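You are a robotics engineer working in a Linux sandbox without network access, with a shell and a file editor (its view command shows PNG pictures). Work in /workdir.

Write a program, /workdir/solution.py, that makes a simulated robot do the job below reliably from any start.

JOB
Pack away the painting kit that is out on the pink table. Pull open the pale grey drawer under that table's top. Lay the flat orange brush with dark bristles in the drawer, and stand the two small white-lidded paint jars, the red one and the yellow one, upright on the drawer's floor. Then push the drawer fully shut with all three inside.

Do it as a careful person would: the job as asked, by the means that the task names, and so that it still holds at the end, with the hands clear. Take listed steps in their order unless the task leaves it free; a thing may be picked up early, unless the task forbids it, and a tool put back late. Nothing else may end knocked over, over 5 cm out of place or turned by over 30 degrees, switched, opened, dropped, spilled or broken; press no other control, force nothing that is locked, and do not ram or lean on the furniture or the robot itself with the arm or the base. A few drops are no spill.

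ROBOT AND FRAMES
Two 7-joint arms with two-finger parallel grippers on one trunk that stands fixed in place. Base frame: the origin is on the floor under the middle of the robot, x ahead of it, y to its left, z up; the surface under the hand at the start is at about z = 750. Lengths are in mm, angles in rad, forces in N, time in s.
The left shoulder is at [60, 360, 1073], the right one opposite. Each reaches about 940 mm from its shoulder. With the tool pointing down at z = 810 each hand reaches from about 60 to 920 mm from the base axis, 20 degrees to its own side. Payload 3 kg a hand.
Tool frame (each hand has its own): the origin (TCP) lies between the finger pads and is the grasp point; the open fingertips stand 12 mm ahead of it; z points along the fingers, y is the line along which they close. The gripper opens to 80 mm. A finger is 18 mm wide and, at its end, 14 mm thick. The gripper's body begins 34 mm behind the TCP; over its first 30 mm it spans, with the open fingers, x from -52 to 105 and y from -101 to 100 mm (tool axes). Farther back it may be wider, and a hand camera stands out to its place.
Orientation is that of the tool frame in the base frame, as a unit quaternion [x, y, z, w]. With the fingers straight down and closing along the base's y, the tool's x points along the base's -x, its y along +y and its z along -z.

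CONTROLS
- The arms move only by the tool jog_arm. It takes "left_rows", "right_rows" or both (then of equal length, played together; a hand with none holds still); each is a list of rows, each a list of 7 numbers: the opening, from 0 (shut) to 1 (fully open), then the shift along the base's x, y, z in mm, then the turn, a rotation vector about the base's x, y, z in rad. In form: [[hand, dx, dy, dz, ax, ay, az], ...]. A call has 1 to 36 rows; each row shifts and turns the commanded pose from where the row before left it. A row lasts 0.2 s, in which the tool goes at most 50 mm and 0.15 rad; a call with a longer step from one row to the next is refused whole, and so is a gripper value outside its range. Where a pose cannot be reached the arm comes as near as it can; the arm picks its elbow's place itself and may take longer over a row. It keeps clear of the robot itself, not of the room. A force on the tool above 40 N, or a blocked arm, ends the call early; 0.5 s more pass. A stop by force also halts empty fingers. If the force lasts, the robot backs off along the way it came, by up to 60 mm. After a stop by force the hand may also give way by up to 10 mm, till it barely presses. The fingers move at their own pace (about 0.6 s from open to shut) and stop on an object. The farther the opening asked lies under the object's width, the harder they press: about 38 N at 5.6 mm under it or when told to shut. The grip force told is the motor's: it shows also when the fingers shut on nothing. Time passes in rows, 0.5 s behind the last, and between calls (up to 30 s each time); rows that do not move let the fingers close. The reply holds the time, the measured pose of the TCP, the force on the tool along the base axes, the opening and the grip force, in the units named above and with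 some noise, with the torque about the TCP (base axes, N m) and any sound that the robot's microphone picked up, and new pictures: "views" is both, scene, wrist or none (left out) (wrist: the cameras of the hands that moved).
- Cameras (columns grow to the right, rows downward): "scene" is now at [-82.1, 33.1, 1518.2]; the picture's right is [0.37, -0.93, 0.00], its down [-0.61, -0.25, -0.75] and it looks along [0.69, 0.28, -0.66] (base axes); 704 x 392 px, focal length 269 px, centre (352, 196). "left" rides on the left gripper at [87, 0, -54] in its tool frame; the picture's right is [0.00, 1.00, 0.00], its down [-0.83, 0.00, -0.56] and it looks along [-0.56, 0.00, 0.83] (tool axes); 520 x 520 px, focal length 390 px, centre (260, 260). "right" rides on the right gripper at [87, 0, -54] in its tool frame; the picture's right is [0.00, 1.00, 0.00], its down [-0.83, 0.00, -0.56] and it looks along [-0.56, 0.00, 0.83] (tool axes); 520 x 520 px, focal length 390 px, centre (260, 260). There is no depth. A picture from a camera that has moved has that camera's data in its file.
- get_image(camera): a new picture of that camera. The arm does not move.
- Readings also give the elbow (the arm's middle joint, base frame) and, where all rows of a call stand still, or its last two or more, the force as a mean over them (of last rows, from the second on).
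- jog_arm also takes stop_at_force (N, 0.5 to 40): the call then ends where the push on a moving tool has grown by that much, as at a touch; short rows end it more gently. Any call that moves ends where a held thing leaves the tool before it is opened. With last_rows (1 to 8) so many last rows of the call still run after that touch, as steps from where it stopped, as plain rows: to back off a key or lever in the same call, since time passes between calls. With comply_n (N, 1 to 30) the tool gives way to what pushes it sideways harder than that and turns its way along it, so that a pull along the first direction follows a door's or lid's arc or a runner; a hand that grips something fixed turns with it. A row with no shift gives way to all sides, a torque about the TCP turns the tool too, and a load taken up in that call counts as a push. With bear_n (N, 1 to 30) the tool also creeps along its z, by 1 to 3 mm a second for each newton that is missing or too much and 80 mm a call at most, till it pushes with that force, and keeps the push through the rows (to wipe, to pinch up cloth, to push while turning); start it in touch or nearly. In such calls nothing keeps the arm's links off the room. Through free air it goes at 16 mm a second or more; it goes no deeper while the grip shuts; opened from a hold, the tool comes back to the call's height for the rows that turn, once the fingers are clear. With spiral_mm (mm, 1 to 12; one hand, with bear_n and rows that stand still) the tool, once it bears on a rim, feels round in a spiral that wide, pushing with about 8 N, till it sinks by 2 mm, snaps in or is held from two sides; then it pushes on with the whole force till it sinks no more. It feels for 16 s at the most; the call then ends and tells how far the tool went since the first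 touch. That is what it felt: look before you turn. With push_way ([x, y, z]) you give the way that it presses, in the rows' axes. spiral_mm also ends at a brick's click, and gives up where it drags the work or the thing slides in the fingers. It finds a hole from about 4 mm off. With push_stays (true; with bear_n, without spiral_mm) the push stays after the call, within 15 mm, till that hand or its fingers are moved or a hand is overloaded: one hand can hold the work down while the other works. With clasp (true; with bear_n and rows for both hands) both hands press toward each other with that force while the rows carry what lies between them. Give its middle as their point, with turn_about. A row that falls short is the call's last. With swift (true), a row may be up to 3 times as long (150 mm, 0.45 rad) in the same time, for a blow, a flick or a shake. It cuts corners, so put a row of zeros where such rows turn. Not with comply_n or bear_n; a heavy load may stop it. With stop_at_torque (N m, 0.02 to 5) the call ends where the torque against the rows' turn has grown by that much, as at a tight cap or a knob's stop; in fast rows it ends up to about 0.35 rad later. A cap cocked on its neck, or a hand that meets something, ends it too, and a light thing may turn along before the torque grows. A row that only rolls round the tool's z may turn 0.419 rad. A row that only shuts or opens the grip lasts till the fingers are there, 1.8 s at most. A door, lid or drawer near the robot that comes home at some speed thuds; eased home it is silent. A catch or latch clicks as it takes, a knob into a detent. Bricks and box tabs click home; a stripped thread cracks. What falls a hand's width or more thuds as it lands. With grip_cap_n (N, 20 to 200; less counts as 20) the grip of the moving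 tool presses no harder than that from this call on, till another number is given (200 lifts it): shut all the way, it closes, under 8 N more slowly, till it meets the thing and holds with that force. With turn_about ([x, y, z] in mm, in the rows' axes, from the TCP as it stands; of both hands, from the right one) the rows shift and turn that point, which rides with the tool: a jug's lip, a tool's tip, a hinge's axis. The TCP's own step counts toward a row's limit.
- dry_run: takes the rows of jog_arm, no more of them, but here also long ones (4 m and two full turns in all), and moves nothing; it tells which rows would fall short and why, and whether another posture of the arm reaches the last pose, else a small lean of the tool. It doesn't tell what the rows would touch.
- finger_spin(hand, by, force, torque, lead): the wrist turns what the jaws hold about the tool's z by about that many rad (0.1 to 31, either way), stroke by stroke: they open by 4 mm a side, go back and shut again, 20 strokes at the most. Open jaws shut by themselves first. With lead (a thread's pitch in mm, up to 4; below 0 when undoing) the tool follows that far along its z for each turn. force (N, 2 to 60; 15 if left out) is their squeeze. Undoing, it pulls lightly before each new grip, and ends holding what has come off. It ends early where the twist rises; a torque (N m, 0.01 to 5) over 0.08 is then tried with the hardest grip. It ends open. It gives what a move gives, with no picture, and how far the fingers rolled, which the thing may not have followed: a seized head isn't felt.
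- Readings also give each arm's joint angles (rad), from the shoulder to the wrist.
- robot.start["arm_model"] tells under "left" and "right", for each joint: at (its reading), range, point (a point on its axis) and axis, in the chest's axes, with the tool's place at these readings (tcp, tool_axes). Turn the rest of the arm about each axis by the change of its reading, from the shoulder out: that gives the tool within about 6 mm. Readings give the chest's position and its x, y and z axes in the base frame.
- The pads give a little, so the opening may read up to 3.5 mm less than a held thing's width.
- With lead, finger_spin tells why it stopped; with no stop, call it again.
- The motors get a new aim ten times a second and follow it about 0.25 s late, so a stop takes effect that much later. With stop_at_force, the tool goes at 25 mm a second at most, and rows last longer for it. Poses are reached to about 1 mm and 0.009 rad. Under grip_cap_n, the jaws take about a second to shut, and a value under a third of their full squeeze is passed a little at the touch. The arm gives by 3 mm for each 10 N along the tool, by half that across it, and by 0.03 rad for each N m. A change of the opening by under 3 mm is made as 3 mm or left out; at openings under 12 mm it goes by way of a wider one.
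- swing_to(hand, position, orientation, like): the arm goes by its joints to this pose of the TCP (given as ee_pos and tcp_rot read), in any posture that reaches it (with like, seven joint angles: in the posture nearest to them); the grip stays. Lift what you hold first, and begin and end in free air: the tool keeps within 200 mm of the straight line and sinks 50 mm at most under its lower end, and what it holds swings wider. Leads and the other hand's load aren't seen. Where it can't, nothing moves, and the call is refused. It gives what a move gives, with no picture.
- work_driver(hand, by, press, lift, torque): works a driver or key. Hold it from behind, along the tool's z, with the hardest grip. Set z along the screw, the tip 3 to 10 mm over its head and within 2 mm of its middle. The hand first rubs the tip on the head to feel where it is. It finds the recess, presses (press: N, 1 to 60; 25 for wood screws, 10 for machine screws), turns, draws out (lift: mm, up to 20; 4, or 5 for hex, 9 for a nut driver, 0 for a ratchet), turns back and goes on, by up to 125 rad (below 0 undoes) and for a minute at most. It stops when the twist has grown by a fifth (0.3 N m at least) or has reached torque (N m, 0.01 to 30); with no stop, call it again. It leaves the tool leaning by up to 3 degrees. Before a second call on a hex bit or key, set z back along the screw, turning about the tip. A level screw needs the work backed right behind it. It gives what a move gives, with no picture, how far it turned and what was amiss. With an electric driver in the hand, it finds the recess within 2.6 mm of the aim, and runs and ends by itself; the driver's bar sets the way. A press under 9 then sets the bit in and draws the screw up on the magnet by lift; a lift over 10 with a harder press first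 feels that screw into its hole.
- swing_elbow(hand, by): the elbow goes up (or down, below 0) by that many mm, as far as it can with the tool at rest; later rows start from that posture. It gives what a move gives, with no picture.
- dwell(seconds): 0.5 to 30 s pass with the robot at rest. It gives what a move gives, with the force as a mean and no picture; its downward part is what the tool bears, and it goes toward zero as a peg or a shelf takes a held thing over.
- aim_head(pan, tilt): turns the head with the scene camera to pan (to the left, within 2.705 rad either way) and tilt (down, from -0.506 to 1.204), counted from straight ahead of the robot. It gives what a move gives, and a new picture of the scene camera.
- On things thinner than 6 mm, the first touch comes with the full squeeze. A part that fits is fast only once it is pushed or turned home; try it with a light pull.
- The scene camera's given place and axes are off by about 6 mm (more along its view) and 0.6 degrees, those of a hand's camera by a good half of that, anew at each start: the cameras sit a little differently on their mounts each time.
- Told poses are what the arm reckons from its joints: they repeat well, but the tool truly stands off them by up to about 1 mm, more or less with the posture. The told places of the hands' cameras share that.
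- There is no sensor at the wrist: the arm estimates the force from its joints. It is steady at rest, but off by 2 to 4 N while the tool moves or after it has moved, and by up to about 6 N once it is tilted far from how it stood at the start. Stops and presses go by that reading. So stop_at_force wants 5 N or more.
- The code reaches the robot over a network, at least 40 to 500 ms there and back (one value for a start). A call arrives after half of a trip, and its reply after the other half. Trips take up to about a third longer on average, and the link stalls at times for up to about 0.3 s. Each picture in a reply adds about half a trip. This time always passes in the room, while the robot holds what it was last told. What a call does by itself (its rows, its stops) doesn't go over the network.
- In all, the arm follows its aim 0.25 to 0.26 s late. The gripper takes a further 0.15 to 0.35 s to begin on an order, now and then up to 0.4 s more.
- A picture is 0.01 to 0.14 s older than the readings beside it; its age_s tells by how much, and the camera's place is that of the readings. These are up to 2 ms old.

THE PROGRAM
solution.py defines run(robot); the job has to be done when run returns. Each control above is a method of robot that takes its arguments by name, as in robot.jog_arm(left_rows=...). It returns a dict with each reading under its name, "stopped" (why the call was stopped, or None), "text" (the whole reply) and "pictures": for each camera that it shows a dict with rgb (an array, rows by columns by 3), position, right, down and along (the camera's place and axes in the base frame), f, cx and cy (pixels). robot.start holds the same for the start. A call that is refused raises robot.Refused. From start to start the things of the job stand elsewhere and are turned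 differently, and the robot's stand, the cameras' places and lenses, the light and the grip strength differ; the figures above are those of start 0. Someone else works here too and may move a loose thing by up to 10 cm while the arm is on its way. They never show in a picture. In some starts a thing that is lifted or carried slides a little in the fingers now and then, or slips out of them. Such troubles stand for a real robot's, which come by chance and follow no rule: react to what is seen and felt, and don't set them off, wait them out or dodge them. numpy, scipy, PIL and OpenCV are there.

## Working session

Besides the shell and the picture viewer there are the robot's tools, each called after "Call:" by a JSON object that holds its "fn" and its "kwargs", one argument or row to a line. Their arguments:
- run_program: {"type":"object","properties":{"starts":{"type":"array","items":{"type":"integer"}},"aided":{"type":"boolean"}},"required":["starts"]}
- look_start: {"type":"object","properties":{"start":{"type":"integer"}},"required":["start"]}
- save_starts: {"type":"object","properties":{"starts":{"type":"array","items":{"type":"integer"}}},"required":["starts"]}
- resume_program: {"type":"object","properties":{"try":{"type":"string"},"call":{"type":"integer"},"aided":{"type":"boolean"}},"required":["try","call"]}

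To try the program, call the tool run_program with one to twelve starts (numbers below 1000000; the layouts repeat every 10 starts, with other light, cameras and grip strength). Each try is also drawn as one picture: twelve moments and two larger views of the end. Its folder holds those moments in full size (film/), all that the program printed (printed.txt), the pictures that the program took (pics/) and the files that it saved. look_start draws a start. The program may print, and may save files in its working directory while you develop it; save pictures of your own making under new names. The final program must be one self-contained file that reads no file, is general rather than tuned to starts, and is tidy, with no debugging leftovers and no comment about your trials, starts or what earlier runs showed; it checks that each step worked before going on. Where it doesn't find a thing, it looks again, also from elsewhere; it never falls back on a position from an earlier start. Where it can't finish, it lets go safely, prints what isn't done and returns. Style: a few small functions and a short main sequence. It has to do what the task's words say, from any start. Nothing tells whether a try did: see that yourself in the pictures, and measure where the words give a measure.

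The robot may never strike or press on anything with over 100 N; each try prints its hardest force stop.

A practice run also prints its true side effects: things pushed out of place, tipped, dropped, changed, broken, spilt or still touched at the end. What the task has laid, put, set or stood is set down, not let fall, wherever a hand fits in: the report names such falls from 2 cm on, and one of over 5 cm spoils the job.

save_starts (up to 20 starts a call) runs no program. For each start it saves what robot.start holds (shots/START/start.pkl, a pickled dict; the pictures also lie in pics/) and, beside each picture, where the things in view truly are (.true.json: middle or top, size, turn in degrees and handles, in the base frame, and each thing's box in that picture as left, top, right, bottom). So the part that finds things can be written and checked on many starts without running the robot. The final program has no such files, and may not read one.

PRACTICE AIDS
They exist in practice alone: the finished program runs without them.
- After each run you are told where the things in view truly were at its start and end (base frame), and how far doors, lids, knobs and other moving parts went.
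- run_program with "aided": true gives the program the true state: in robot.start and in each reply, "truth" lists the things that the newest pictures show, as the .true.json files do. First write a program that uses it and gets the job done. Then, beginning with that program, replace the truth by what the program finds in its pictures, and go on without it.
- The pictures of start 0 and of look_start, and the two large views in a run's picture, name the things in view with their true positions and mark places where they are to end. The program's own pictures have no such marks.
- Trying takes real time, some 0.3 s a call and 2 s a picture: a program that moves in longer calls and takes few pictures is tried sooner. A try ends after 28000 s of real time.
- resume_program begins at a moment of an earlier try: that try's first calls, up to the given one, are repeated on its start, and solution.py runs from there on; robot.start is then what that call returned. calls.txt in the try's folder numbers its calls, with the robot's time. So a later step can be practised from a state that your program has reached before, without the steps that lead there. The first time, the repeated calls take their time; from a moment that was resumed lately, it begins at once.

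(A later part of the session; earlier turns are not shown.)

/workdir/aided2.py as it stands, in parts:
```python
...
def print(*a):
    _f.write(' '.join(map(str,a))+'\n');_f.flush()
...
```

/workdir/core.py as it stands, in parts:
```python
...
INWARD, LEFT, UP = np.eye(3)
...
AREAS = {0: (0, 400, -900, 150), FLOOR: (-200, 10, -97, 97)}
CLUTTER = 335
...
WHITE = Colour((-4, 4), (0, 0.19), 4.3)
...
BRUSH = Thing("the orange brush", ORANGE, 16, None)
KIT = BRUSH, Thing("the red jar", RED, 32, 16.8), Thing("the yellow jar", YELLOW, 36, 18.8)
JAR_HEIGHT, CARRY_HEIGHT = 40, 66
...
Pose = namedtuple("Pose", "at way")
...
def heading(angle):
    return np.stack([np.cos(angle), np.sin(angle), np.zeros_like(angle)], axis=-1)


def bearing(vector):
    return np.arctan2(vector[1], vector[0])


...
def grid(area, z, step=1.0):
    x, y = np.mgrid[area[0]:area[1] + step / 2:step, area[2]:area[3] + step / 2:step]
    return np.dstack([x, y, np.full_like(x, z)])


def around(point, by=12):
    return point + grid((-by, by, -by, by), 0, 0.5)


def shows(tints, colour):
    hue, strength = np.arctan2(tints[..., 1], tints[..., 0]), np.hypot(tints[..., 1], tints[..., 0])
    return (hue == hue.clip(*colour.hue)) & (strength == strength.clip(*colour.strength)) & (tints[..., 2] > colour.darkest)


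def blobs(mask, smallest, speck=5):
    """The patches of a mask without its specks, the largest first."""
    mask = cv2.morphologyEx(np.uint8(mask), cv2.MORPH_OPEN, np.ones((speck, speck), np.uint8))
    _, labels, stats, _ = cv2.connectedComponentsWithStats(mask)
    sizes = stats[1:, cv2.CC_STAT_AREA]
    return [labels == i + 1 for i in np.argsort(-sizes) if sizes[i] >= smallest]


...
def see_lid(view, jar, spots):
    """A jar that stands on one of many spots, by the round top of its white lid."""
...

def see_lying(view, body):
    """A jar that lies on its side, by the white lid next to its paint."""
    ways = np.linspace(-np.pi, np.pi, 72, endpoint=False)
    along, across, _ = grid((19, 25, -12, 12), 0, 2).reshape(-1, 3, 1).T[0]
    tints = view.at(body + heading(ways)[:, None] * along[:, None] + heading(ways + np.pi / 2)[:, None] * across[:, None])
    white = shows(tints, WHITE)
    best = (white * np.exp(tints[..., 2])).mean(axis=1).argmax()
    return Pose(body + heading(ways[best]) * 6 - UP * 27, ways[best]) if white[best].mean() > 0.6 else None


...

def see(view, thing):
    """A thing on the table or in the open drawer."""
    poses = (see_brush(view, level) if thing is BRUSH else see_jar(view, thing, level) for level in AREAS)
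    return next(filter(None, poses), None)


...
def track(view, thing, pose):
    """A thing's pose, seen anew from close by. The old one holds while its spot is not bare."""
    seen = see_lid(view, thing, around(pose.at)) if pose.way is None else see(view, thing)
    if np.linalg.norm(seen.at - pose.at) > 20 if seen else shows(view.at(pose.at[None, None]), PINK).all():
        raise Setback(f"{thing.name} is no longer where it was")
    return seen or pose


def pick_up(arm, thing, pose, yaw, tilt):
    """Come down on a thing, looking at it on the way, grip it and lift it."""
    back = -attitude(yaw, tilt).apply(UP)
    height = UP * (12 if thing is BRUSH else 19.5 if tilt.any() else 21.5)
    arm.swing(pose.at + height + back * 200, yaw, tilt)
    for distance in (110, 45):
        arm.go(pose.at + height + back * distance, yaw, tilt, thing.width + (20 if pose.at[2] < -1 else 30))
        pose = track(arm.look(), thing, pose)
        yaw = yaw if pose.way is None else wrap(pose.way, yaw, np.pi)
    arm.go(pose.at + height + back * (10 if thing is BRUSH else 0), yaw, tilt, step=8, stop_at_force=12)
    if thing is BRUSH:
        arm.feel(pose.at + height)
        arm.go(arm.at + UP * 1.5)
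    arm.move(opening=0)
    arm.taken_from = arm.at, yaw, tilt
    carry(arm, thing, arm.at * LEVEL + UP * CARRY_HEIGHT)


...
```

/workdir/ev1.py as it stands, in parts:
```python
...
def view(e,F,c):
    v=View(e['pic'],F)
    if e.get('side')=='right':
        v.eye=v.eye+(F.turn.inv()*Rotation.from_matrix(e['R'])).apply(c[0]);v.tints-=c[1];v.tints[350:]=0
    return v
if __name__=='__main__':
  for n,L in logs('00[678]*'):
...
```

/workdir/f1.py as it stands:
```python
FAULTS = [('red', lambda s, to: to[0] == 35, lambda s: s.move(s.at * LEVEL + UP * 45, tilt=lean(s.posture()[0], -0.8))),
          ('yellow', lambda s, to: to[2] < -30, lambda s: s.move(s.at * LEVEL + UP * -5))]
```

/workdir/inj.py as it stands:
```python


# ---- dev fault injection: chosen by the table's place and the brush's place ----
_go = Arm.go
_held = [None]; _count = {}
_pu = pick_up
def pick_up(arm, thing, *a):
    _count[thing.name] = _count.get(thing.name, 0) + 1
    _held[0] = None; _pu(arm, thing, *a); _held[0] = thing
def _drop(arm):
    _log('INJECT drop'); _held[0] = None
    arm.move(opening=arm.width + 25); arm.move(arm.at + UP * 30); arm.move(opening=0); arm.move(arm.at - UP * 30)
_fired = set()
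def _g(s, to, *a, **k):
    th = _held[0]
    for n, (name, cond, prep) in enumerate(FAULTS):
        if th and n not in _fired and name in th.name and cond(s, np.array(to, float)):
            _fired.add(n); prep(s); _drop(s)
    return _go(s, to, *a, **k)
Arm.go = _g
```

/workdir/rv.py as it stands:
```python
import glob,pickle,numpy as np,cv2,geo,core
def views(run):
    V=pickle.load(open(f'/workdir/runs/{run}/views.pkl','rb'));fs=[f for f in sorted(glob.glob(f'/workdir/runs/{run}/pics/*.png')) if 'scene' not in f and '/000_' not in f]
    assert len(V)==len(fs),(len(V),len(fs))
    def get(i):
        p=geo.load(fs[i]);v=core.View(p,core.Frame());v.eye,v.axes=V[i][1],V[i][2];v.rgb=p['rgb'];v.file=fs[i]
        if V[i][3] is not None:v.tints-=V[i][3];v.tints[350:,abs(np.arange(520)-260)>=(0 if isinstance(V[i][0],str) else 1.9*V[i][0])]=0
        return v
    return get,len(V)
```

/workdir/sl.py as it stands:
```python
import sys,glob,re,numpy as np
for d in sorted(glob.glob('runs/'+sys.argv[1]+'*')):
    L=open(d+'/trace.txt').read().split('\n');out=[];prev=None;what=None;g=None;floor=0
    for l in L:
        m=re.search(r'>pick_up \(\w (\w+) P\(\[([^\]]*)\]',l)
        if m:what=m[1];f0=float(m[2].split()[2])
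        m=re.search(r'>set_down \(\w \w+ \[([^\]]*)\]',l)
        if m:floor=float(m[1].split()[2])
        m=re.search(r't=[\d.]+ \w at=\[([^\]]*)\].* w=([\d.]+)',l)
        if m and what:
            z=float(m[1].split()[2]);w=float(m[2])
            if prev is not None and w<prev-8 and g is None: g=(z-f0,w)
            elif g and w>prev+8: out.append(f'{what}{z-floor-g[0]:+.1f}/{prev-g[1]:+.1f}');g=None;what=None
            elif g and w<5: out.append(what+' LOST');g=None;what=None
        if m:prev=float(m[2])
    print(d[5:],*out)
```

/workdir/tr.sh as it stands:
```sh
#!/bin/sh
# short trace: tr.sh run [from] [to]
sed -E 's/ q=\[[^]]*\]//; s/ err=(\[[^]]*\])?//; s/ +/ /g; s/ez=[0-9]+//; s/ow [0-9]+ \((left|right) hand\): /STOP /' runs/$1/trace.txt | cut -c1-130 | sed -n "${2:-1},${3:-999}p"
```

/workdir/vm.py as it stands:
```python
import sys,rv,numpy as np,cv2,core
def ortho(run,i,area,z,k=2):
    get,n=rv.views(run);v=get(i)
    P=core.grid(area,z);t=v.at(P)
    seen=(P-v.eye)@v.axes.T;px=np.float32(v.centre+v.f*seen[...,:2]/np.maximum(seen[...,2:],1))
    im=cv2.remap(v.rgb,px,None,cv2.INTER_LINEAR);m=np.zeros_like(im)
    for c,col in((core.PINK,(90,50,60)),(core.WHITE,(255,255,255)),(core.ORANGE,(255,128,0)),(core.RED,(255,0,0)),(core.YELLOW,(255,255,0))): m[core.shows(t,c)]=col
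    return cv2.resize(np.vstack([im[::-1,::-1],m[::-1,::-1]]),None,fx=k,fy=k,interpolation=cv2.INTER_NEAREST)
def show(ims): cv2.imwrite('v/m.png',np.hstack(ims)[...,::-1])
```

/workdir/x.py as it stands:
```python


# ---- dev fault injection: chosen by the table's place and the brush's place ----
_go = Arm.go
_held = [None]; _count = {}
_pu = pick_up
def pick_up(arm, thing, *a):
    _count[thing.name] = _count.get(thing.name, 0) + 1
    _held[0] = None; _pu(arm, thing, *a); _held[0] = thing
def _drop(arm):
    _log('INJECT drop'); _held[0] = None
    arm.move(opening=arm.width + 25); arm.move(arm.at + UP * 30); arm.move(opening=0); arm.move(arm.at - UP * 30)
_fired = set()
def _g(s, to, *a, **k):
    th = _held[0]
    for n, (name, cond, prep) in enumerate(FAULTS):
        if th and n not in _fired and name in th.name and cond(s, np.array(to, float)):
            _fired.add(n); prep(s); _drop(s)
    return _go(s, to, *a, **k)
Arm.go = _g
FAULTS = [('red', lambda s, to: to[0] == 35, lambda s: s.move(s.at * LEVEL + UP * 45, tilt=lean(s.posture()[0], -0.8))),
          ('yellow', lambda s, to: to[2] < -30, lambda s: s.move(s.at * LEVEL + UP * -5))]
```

```bash
cd /workdir && n=$(grep -n INJECT runs/015_start32/trace.txt | head -1 | cut -d: -f1); ./tr.sh 015_start32 $((n+8)) $((n+32)); echo; n=$(grep -n INJECT runs/015_start37/trace.txt | head -1 | cut -d: -f1); ./tr.sh 015_start37 $((n+8)) $((n+130)) | grep -v 'see_lid' | cut -c1-105
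```

```text
t=131.4 r at=[ 34.2 -60. 100.1] F=[0.2, -1.1, 2.3] w=0.0  
>pack (. red {ora:P([-100.6 -0.4 -87. ] -2.35)})
 >search (. red {ora:P([-100.6 -0.4 -87. ] -2.35)})
 t=133.6 r SWING at=[ -60. -130.4 235.9] w=0.0  
 pic 14
 =see_lid (. red ~[ 267.5 -220.6 0. ]) None
 =see (. red) P([ 234.8 -207.9 0. ] 0.96)
 =search (P([ 234.8 -207.9 0. ] 0.96) .)
 =see_room (. R [ 234.8 -207.9 0. ]) [ 155. -210. 0.]
 >stand_up (R red P([ 234.8 -207.9 0. ] 0.96) [ 155. -210. 0.])
 >pick_up (R red P([ 234.8 -207.9 0. ] 0.96) 0.96 [ 0. -0. 0.])
 t=137.8 r SWING at=[ 235.2 -208.2 221.8] w=0.0  
 t=139.3 r at=[ 234.6 -207.5 131. ] F=[-0.1, 0.0, 2.7] w=62.3  
 pic 15
 =see_lid (. red ~[ 275.2 -211.7 0. ]) None
 =see (. red) P([ 260.8 -218.5 0. ] 1.13)
 !track the red jar is no longer where it was
 !pick_up the red jar is no longer where it was
 !stand_up the red jar is no longer where it was
!pack the red jar is no longer where it was
t=140.8 r at=[ 234.7 -207.5 131.2] F=[0.0, -0.3, 2.7] w=62.3  
>pack (. red {ora:P([-100.6 -0.4 -87. ] -2.35)})
 >search (. red {ora:P([-100.6 -0.4 -87. ] -2.35)})
 t=144.7 r SWING at=[ -59.9 -130.2 235.1] w=62.3  
 pic 16

t=137.0 r at=[ 34.6 -60.4 100.4] F=[1.5, 0.6, -0.6] w=0.0  
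>pack (. red {ora:P([-99.3 1.3 -87. ] 0.78)})
 >search (. red {ora:P([-99.3 1.3 -87. ] 0.78)})
 t=138.9 r SWING at=[ -59.6 -130. 235.3] w=0.0  
 pic 17
 =see (. red) P([ 144.5 -228.7 0. ] -1.66)
 =search (P([ 144.5 -228.7 0. ] -1.66) .)
 =see_room (. R [ 144.5 -228.7 0. ]) [ 70. -160. 0.]
 >stand_up (R red P([ 144.5 -228.7 0. ] -1.66) [ 70. -160. 0.])
 >pick_up (R red P([ 144.5 -228.7 0. ] -1.66) 1.48 [ 0. -0. 0.])
 t=143.5 r SWING at=[ 144.3 -228.8 221.7] w=0.0  
 t=145.1 r at=[ 144.6 -228.8 131.2] F=[1.5, 0.9, 0.5] w=62.1  
 pic 18
 =see (. red) None
 =track (. red P([ 144.5 -228.7 0. ] -1.66)) P([ 144.5 -228.7 0. ] -1.66)
 t=146.2 r at=[ 144.8 -228.4 66.6] F=[0.6, 0.5, 1.2] w=62.1  
 pic 19
 =see (. red) None
 =track (. red P([ 144.5 -228.7 0. ] -1.66)) P([ 144.5 -228.7 0. ] -1.66)
 t=148.6 r at=[ 144.1 -228. 21.7] F=[0.6, 1.4, 1.1] w=62.1  
 t=150.5 r at=[ 144.1 -228. 21.6] F=[0.6, 1.3, 0.9] w=29.2  
 t=151.6 r at=[ 143.6 -228.3 65.4] F=[1.0, 0.3, -0.3] w=29.2  
 >set_down (R red [ 70. -160. 0.] 2.09 [0. 0. 0.])
 t=153.4 r at=[ 70.3 -160.3 66.8] F=[1.6, -0.2, 0.2] w=29.2  
 t=154.9 r at=[ 70.4 -160.7 41.4] F=[0.7, 0.4, 1.2] w=29.2  
 t=158.4 r at=[ 71.5 -158.5 21.7] F=[0.4, 0.3, 1.0] w=29.2  STOP the force on the tool changed by as much
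 t=159.4 r at=[ 70.2 -159.6 21.4] F=[0.7, 1.0, 0.6] w=48.3  
 t=160.5 r at=[ 69.8 -159.3 99.4] F=[0.6, 0.8, -0.7] w=48.3  
 >pick_up (R red P([ 70. -160. 0.] 5.24) 2.09 [ 0.4 0.2 -0. ])
 t=162.1 r SWING at=[ 113. -235.9 200. ] w=48.3  
 t=163.2 r at=[ 94. -200.7 119. ] F=[1.0, 1.6, -1.2] w=62.1  
 pic 20
 =see (. red) None
 !track the red jar is no longer where it was
 !pick_up the red jar is no longer where it was
 !stand_up the red jar is no longer where it was
!pack the red jar is no longer where it was
t=164.1 r at=[ 94.1 -200.7 118.1] F=[1.1, 1.4, -1.8] w=62.1  
t=165.6 r at=[ 94.4 -200.7 118.3] F=[1.4, 0.9, 0.9] w=62.1  
>pack (. red {ora:P([-99.3 1.3 -87. ] 0.78)})
 >search (. red {ora:P([-99.3 1.3 -87. ] 0.78)})
 t=170.1 r SWING at=[ -59.8 -129.9 234.9] w=62.1  
 pic 21
 =see (. red) P([ 66.2 -158.7 0. ] -1.13)
 =search (P([ 66.2 -158.7 0. ] -1.13) .)
 =see_room (. R [ 66.2 -158.7 0. ]) [ 180. -275. 0.]
 >stand_up (R red P([ 66.2 -158.7 0. ] -1.13) [ 180. -275. 0.])
 >pick_up (R red P([ 66.2 -158.7 0. ] -1.13) 2.01 [ 0. -0. 0.])
 t=174.4 r SWING at=[ 66.3 -158.9 221.4] w=62.1  
 t=175.6 r at=[ 66.5 -158.7 131.3] F=[0.2, -0.3, -0.5] w=62.1  
 pic 22
 =see (. red) None
 =track (. red P([ 66.2 -158.7 0. ] -1.13)) P([ 66.2 -158.7 0. ] -1.13)
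 t=176.8 r at=[ 65.9 -158.6 67. ] F=[1.5, 1.1, 1.0] w=62.1  
 pic 23
 =see (. red) None
 =track (. red P([ 66.2 -158.7 0. ] -1.13)) P([ 66.2 -158.7 0. ] -1.13)
 t=179.3 r at=[ 65.5 -158.5 21. ] F=[0.9, 0.0, 0.3] w=62.1  
 t=180.6 r at=[ 65.6 -158.6 21.1] F=[0.8, -0.2, 0.5] w=30.4  
 t=181.8 r at=[ 65.7 -158.2 65.8] F=[1.1, 1.6, 0.5] w=30.4  
 >set_down (R red [ 180. -275. 0.] 1.88 [0. 0. 0.])
 t=184.1 r at=[ 180.6 -274.6 66.4] F=[0.1, 1.3, -0.2] w=30.4  
 t=185.7 r at=[ 179.7 -275.3 41.9] F=[1.2, 0.8, 0.6] w=30.4  
 t=189.4 r at=[ 181.1 -274.9 21.1] F=[-0.2, 1.4, 0.2] w=30.4  STOP the force on the tool changed by as mu
 t=190.5 r at=[ 179.9 -274.9 21.1] F=[0.0, 1.3, 0.5] w=49.2  
 t=191.7 r at=[ 179.3 -275.8 99.3] F=[0.9, 0.7, 0.1] w=49.2  
 >pick_up (R red P([ 180. -275. 0.] 5.02) 1.88 [ 0.4 0.1 -0. ])
 t=192.9 r SWING at=[ 205.8 -357.2 199.6] w=49.2  
 t=194.1 r at=[ 195.1 -321.5 118.6] F=[1.8, 1.3, -0.3] w=62.3  
 pic 24
 =see (. red) None
 !track the red jar is no longer where it was
 !pick_up the red jar is no longer where it was
 !stand_up the red jar is no longer where it was
!pack the red jar is no longer where it was
t=194.9 r at=[ 195.1 -321.5 118.5] F=[2.0, 1.1, -0.6] w=62.3  
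t=196.3 r at=[ 195.6 -322.3 118.6] F=[0.4, 0.4, 0.3] w=62.3  
>pack (. red {ora:P([-99.3 1.3 -87. ] 0.78)})
 >search (. red {ora:P([-99.3 1.3 -87. ] 0.78)})
 t=200.8 r SWING at=[ -59.6 -129.9 235.5] w=62.3  
 pic 25
 =see (. red) None
 t=202.5 r SWING at=[ -60.2 -130. 235.3] w=62.3  
 pic 26
 =see (. red) None
 t=205.2 r SWING at=[ -59.9 -130. 235.6] w=62.3  
 pic 27
 =see (. red) None
 t=206.8 r SWING at=[-139.6 0.1 130. ] w=62.3  
 pic 28
 =see (. red) None
 t=208.1 r SWING at=[-210.3 0.1 100.3] w=62.3  
 pic 29
 =see (. red) None
 t=213.4 r SWING at=[-29.5 -0.4 69.8] w=62.3  
 pic 30
 =see (. red) None
 t=218.2 r SWING at=[ 40.5 -259.7 235.8] w=62.3  
 pic 31
 =see (. red) P([ 165.4 -280.6 0. ] -1.31)
 =search (P([ 165.4 -280.6 0. ] -1.31) .)
 =see_room (. R [ 165.4 -280.6 0. ]) [ 125. -175. 0.]
 >stand_up (R red P([ 165.4 -280.6 0. ] -1.31) [ 125. -175. 0.])
 >pick_up (R red P([ 165.4 -280.6 0. ] -1.31) 1.83 [ 0. -0. 0.])
 t=222.0 r SWING at=[ 165.6 -280.4 221.5] w=62.3  
 t=223.2 r at=[ 165. -281.2 132.2] F=[1.8, 0.0, 0.5] w=62.3  
 pic 32
 =see (. red) None
 =track (. red P([ 165.4 -280.6 0. ] -1.31)) P([ 165.4 -280.6 0. ] -1.31)
```

```bash
cd /workdir && cat > crop.py <<'E'
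import rv,core,numpy as np,cv2
def crop(run,i,at,r=70,size=260):
    v=rv.views(run)[0](i);s=(np.array(at,float)-v.eye)@v.axes.T;c=v.centre+v.f*s[:2]/s[2];k=size/2/(r*v.f/s[2])
    M=np.float32([[k,0,size/2-k*c[0]],[0,k,size/2-k*c[1]]]);im=cv2.warpAffine(v.rgb,M,(size,size));m=np.zeros_like(v.rgb)
    for c,col in((core.PINK,(90,50,60)),(core.WHITE,(255,255,255)),(core.ORANGE,(255,128,0)),(core.RED,(255,0,0)),(core.YELLOW,(255,255,0))): m[core.shows(v.tints,c)]=col
    return np.vstack([im,cv2.warpAffine(m,M,(size,size))])
def show(ims): cv2.imwrite('v/m.png',np.hstack(ims)[...,::-1])
E
python3 - <<'E'
from crop import *
show([crop('015_start32',14,(265,-222,17),50),crop('015_start32',15,(265,-222,17),50),crop('015_start37',17,(144,-228,17),50),crop('015_start37',18,(144,-228,17),50),crop('015_start37',20,(70,-160,17),50),crop('015_start37',25,(170,-280,17),50)])
E
```

```text
(no output)
```

View /workdir/v/m.png

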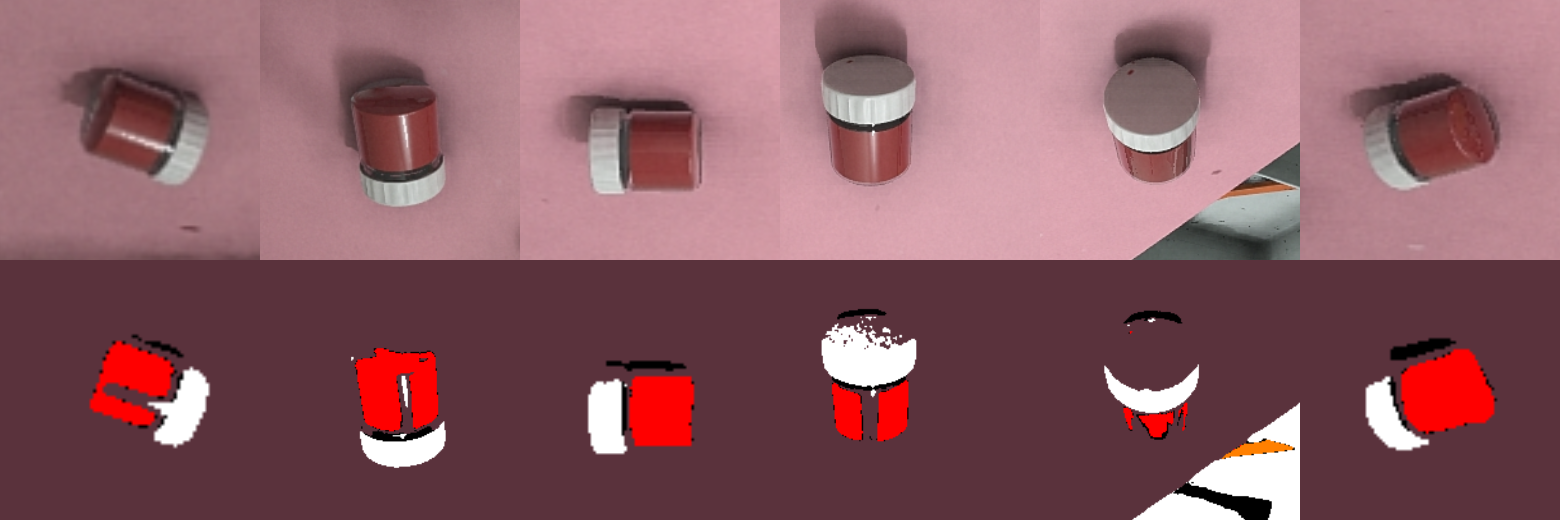

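```bash
cd /workdir
python3 - <<'E'
s=open('core.py').read()
def rep(a,b,n=1):
    global s
    assert s.count(a)==n,(s.count(a),a)
    s=s.replace(a,b)
a=s.index('def see_lying(');b=s.index('def see(view')
s=s[:a]+'''def see_lying(view, jar, near):
    """A jar that lies near a spot, by its paint and the bright band of its lid."""
    spots, axes = around(near, 21, 1.75).reshape(-1, 3), heading(np.linspace(0, 2 * np.pi, 48, endpoint=False))
    sides = np.cross(axes, view.eye - near - UP * jar.lid_radius)
    sides /= np.linalg.norm(sides, axis=1, keepdims=True)
    arcs = np.stack([np.cross(sides, axes) * np.cos(turn) + sides * np.sin(turn) for turn in np.linspace(-1.1, 1.1, 6)], 1)
    spots, axes, arcs = spots.repeat(len(axes), 0), np.tile(axes, (len(spots), 1)), np.tile(arcs, (len(spots), 1, 1))
    foot, shoulder, neck, lid, beyond = (
        view.at((spots + UP * jar.lid_radius + axes * along)[:, None] + arcs * (jar.lid_radius + wider))
        for along, wider in ((-14, -2), (0, -2), (7, -2), (15, 0), (23, 0)))
    paint = shows(np.hstack([foot, shoulder]), jar.colour).mean(axis=1)
    band = (shows(lid, WHITE) * ((lid - np.maximum(neck, beyond))[..., 2] / 0.25).clip(0, 1)).mean(axis=1)
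    fit = band * (paint + 0.3)
    best = fit >= 0.95 * fit.max()
    return Pose(spots[best].mean(axis=0), bearing(axes[best].mean(axis=0))) if fit.max() > 0.45 else None


def see_jar(view, jar, level):
    """A jar by its paint, with its lid on top or else beside it."""
    points = grid(AREAS[level], level + 14)
    for blob in blobs(shows(view.at(points), jar.colour), 150):
        paint = points[blob].mean(axis=0) - UP * 14
        foot = paint + heading(bearing(paint - view.eye)) * 13
        pose = see_lid(view, jar, around(foot))
        if not pose and paint[0] < CLUTTER and view.at(around(foot + UP * JAR_HEIGHT, 20))[..., 2].all():
            pose = see_lying(view, jar, paint)
        if pose and (pose.at[0] > 0) == (level == 0):
            return pose
    return None


'''+s[b:]
rep('''def around(point, by=12):
    return point + grid((-by, by, -by, by), 0, 0.5)''','''def around(point, by=12, step=0.5):
    return point + grid((-by, by, -by, by), 0, step)''')
rep('''    seen = see_lid(view, thing, around(pose.at)) if pose.way is None else see(view, thing)
''','''    if thing is BRUSH:
        seen = see(view, thing)
    else:
        seen = see_lid(view, thing, around(pose.at)) if pose.way is None else see_lying(view, thing, pose.at)
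''')
rep("pose.at) > 20 if seen","pose.at) > 30 if seen")
open('core.py','w').write(s)
E
cat > ev6.py <<'E'
import rv,core,numpy as np,sys,re,time,inspect
from core import *
np.set_printoptions(precision=1,suppress=True,linewidth=200)
src=inspect.getsource(core.see_lying).replace("    best =","    print(f'[fit {fit.max():.2f} band {band[fit.argmax()]:.2f} paint {paint[fit.argmax()]:.2f}]',end=' ')\n    best =")
exec(src,core.__dict__)
if __name__=='__main__':
  for run,i,at in [('015_start32',14,(265,-222)),('015_start32',15,(265,-222)),('015_start37',17,(144,-228)),('015_start37',18,(144,-228)),('015_start37',19,(144,-228)),('015_start37',20,(70,-160)),('015_start37',21,(70,-160)),('015_start37',22,(70,-160)),('015_start37',23,(70,-160)),('015_start37',24,(180,-275)),('015_start37',25,(170,-280)),('015_start37',26,(170,-280)),('015_start37',31,(170,-280)),('015_start37',32,(170,-280)),('015_start37',33,(170,-280))]:
    v=rv.views(run)[0](i);print(run,i,end=' ');t=time.time();r=core.see_lying(v,KIT[1],np.array([*at,0.]));print(r and (r.at,round(float(r.way),2)),round(time.time()-t,2),end=' see: ');r=core.see(v,KIT[1]);print(r and (r.at,r.way and round(float(r.way),2)))
  print('standing');
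  for run,i,k,at in [('014_start21',6,1,(260,-255)),('014_start21',6,2,(238,-105)),('014_start32',11,1,(260,-287)),('014_start32',12,1,(260,-287)),('014_start21',6,1,(240,-397)),('014_start21',6,2,(240,-397))]:
    print(core.see_lying(rv.views(run)[0](i),KIT[k],np.array([*at,0.])))
E
python3 ev6.py
```

```text
015_start32 14 [fit 0.71 band 0.68 paint 0.75] (array([ 263.8, -217.5,    0. ]), 0.81) 0.05 see: [fit 0.73 band 0.69 paint 0.75] (array([ 265.7, -218.2,    0. ]), 0.84)
015_start32 15 [fit 1.05 band 0.93 paint 0.83] (array([ 264.1, -215.9,    0. ]), 0.92) 0.04 see: [fit 1.01 band 0.83 paint 0.92] (array([ 263.8, -215.8,    0. ]), 0.95)
015_start37 17 [fit 1.08 band 0.83 paint 1.00] (array([ 158. , -230.6,    0. ]), -1.57) 0.05 see: [fit 1.08 band 0.83 paint 1.00] (array([ 157.9, -230.6,    0. ]), -1.57)
015_start37 18 [fit 1.08 band 0.83 paint 1.00] (array([ 158. , -231.5,    0. ]), -1.7) 0.05 see: [fit 1.04 band 0.99 paint 0.75] (array([ 159. , -230.6,    0. ]), -1.7)
015_start37 19 [fit 0.63 band 0.88 paint 0.42] (array([ 159.8, -229.8,    0. ]), -1.7) 0.04 see: None
015_start37 20 [fit 0.48 band 0.76 paint 0.33] (array([  75.2, -154.8,    0. ]), -1.05) 0.04 see: [fit 0.38 band 0.68 paint 0.25] [fit 0.14 band 0.17 paint 0.50] None
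015_start37 21 [fit 0.85 band 0.69 paint 0.92] (array([  75.6, -156.8,    0. ]), -1.02) 0.05 see: [fit 0.86 band 0.66 paint 1.00] (array([  75.4, -156.7,    0. ]), -1.0)
015_start37 22 [fit 1.13 band 1.00 paint 0.83] (array([  77. , -156.5,    0. ]), -1.05) 0.05 see: [fit 1.01 band 0.96 paint 0.75] (array([  75., -158.,    0.]), -0.96)
015_start37 23 [fit 0.68 band 0.85 paint 0.50] (array([  73.5, -158.2,    0. ]), -0.92) 0.05 see: [fit 0.64 band 0.81 paint 0.50] (array([  77.2, -156.7,    0. ]), -1.05)
015_start37 24 [fit 0.37 band 0.80 paint 0.17] None 0.04 see: None
015_start37 25 [fit 0.69 band 0.61 paint 0.83] (array([ 174.8, -279.6,    0. ]), -1.08) 0.05 see: [fit 0.66 band 0.58 paint 0.83] (array([ 175.1, -279.2,    0. ]), -1.13)
015_start37 26 [fit 0.69 band 0.61 paint 0.83] (array([ 177.9, -280.9,    0. ]), -1.18) 0.04 see: [fit 0.68 band 0.60 paint 0.83] (array([ 178.4, -280. ,    0. ]), -1.21)
015_start37 31 [fit 1.18 band 0.91 paint 1.00] (array([ 175.2, -279.4,    0. ]), -1.09) 0.05 see: [fit 1.22 band 1.00 paint 0.92] (array([ 174.7, -279.8,    0. ]), -1.05)
015_start37 32 [fit 0.87 band 0.83 paint 0.75] (array([ 175.2, -280. ,    0. ]), -1.18) 0.04 see: [fit 0.91 band 0.95 paint 0.67] (array([ 174.6, -279.4,    0. ]), -1.24)
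015_start37 33 [fit 0.73 band 0.92 paint 0.50] (array([ 173.5, -278.2,    0. ]), -1.18) 0.04 see: [fit 0.24 band 0.34 paint 0.42] None
standing
[fit 0.17 band 0.21 paint 0.50] None
[fit 0.16 band 0.22 paint 0.42] None
[fit 0.11 band 0.23 paint 0.17] None
[fit 0.13 band 0.24 paint 0.25] None
[fit 0.16 band 0.30 paint 0.25] None
[fit 0.09 band 0.15 paint 0.33] None
```

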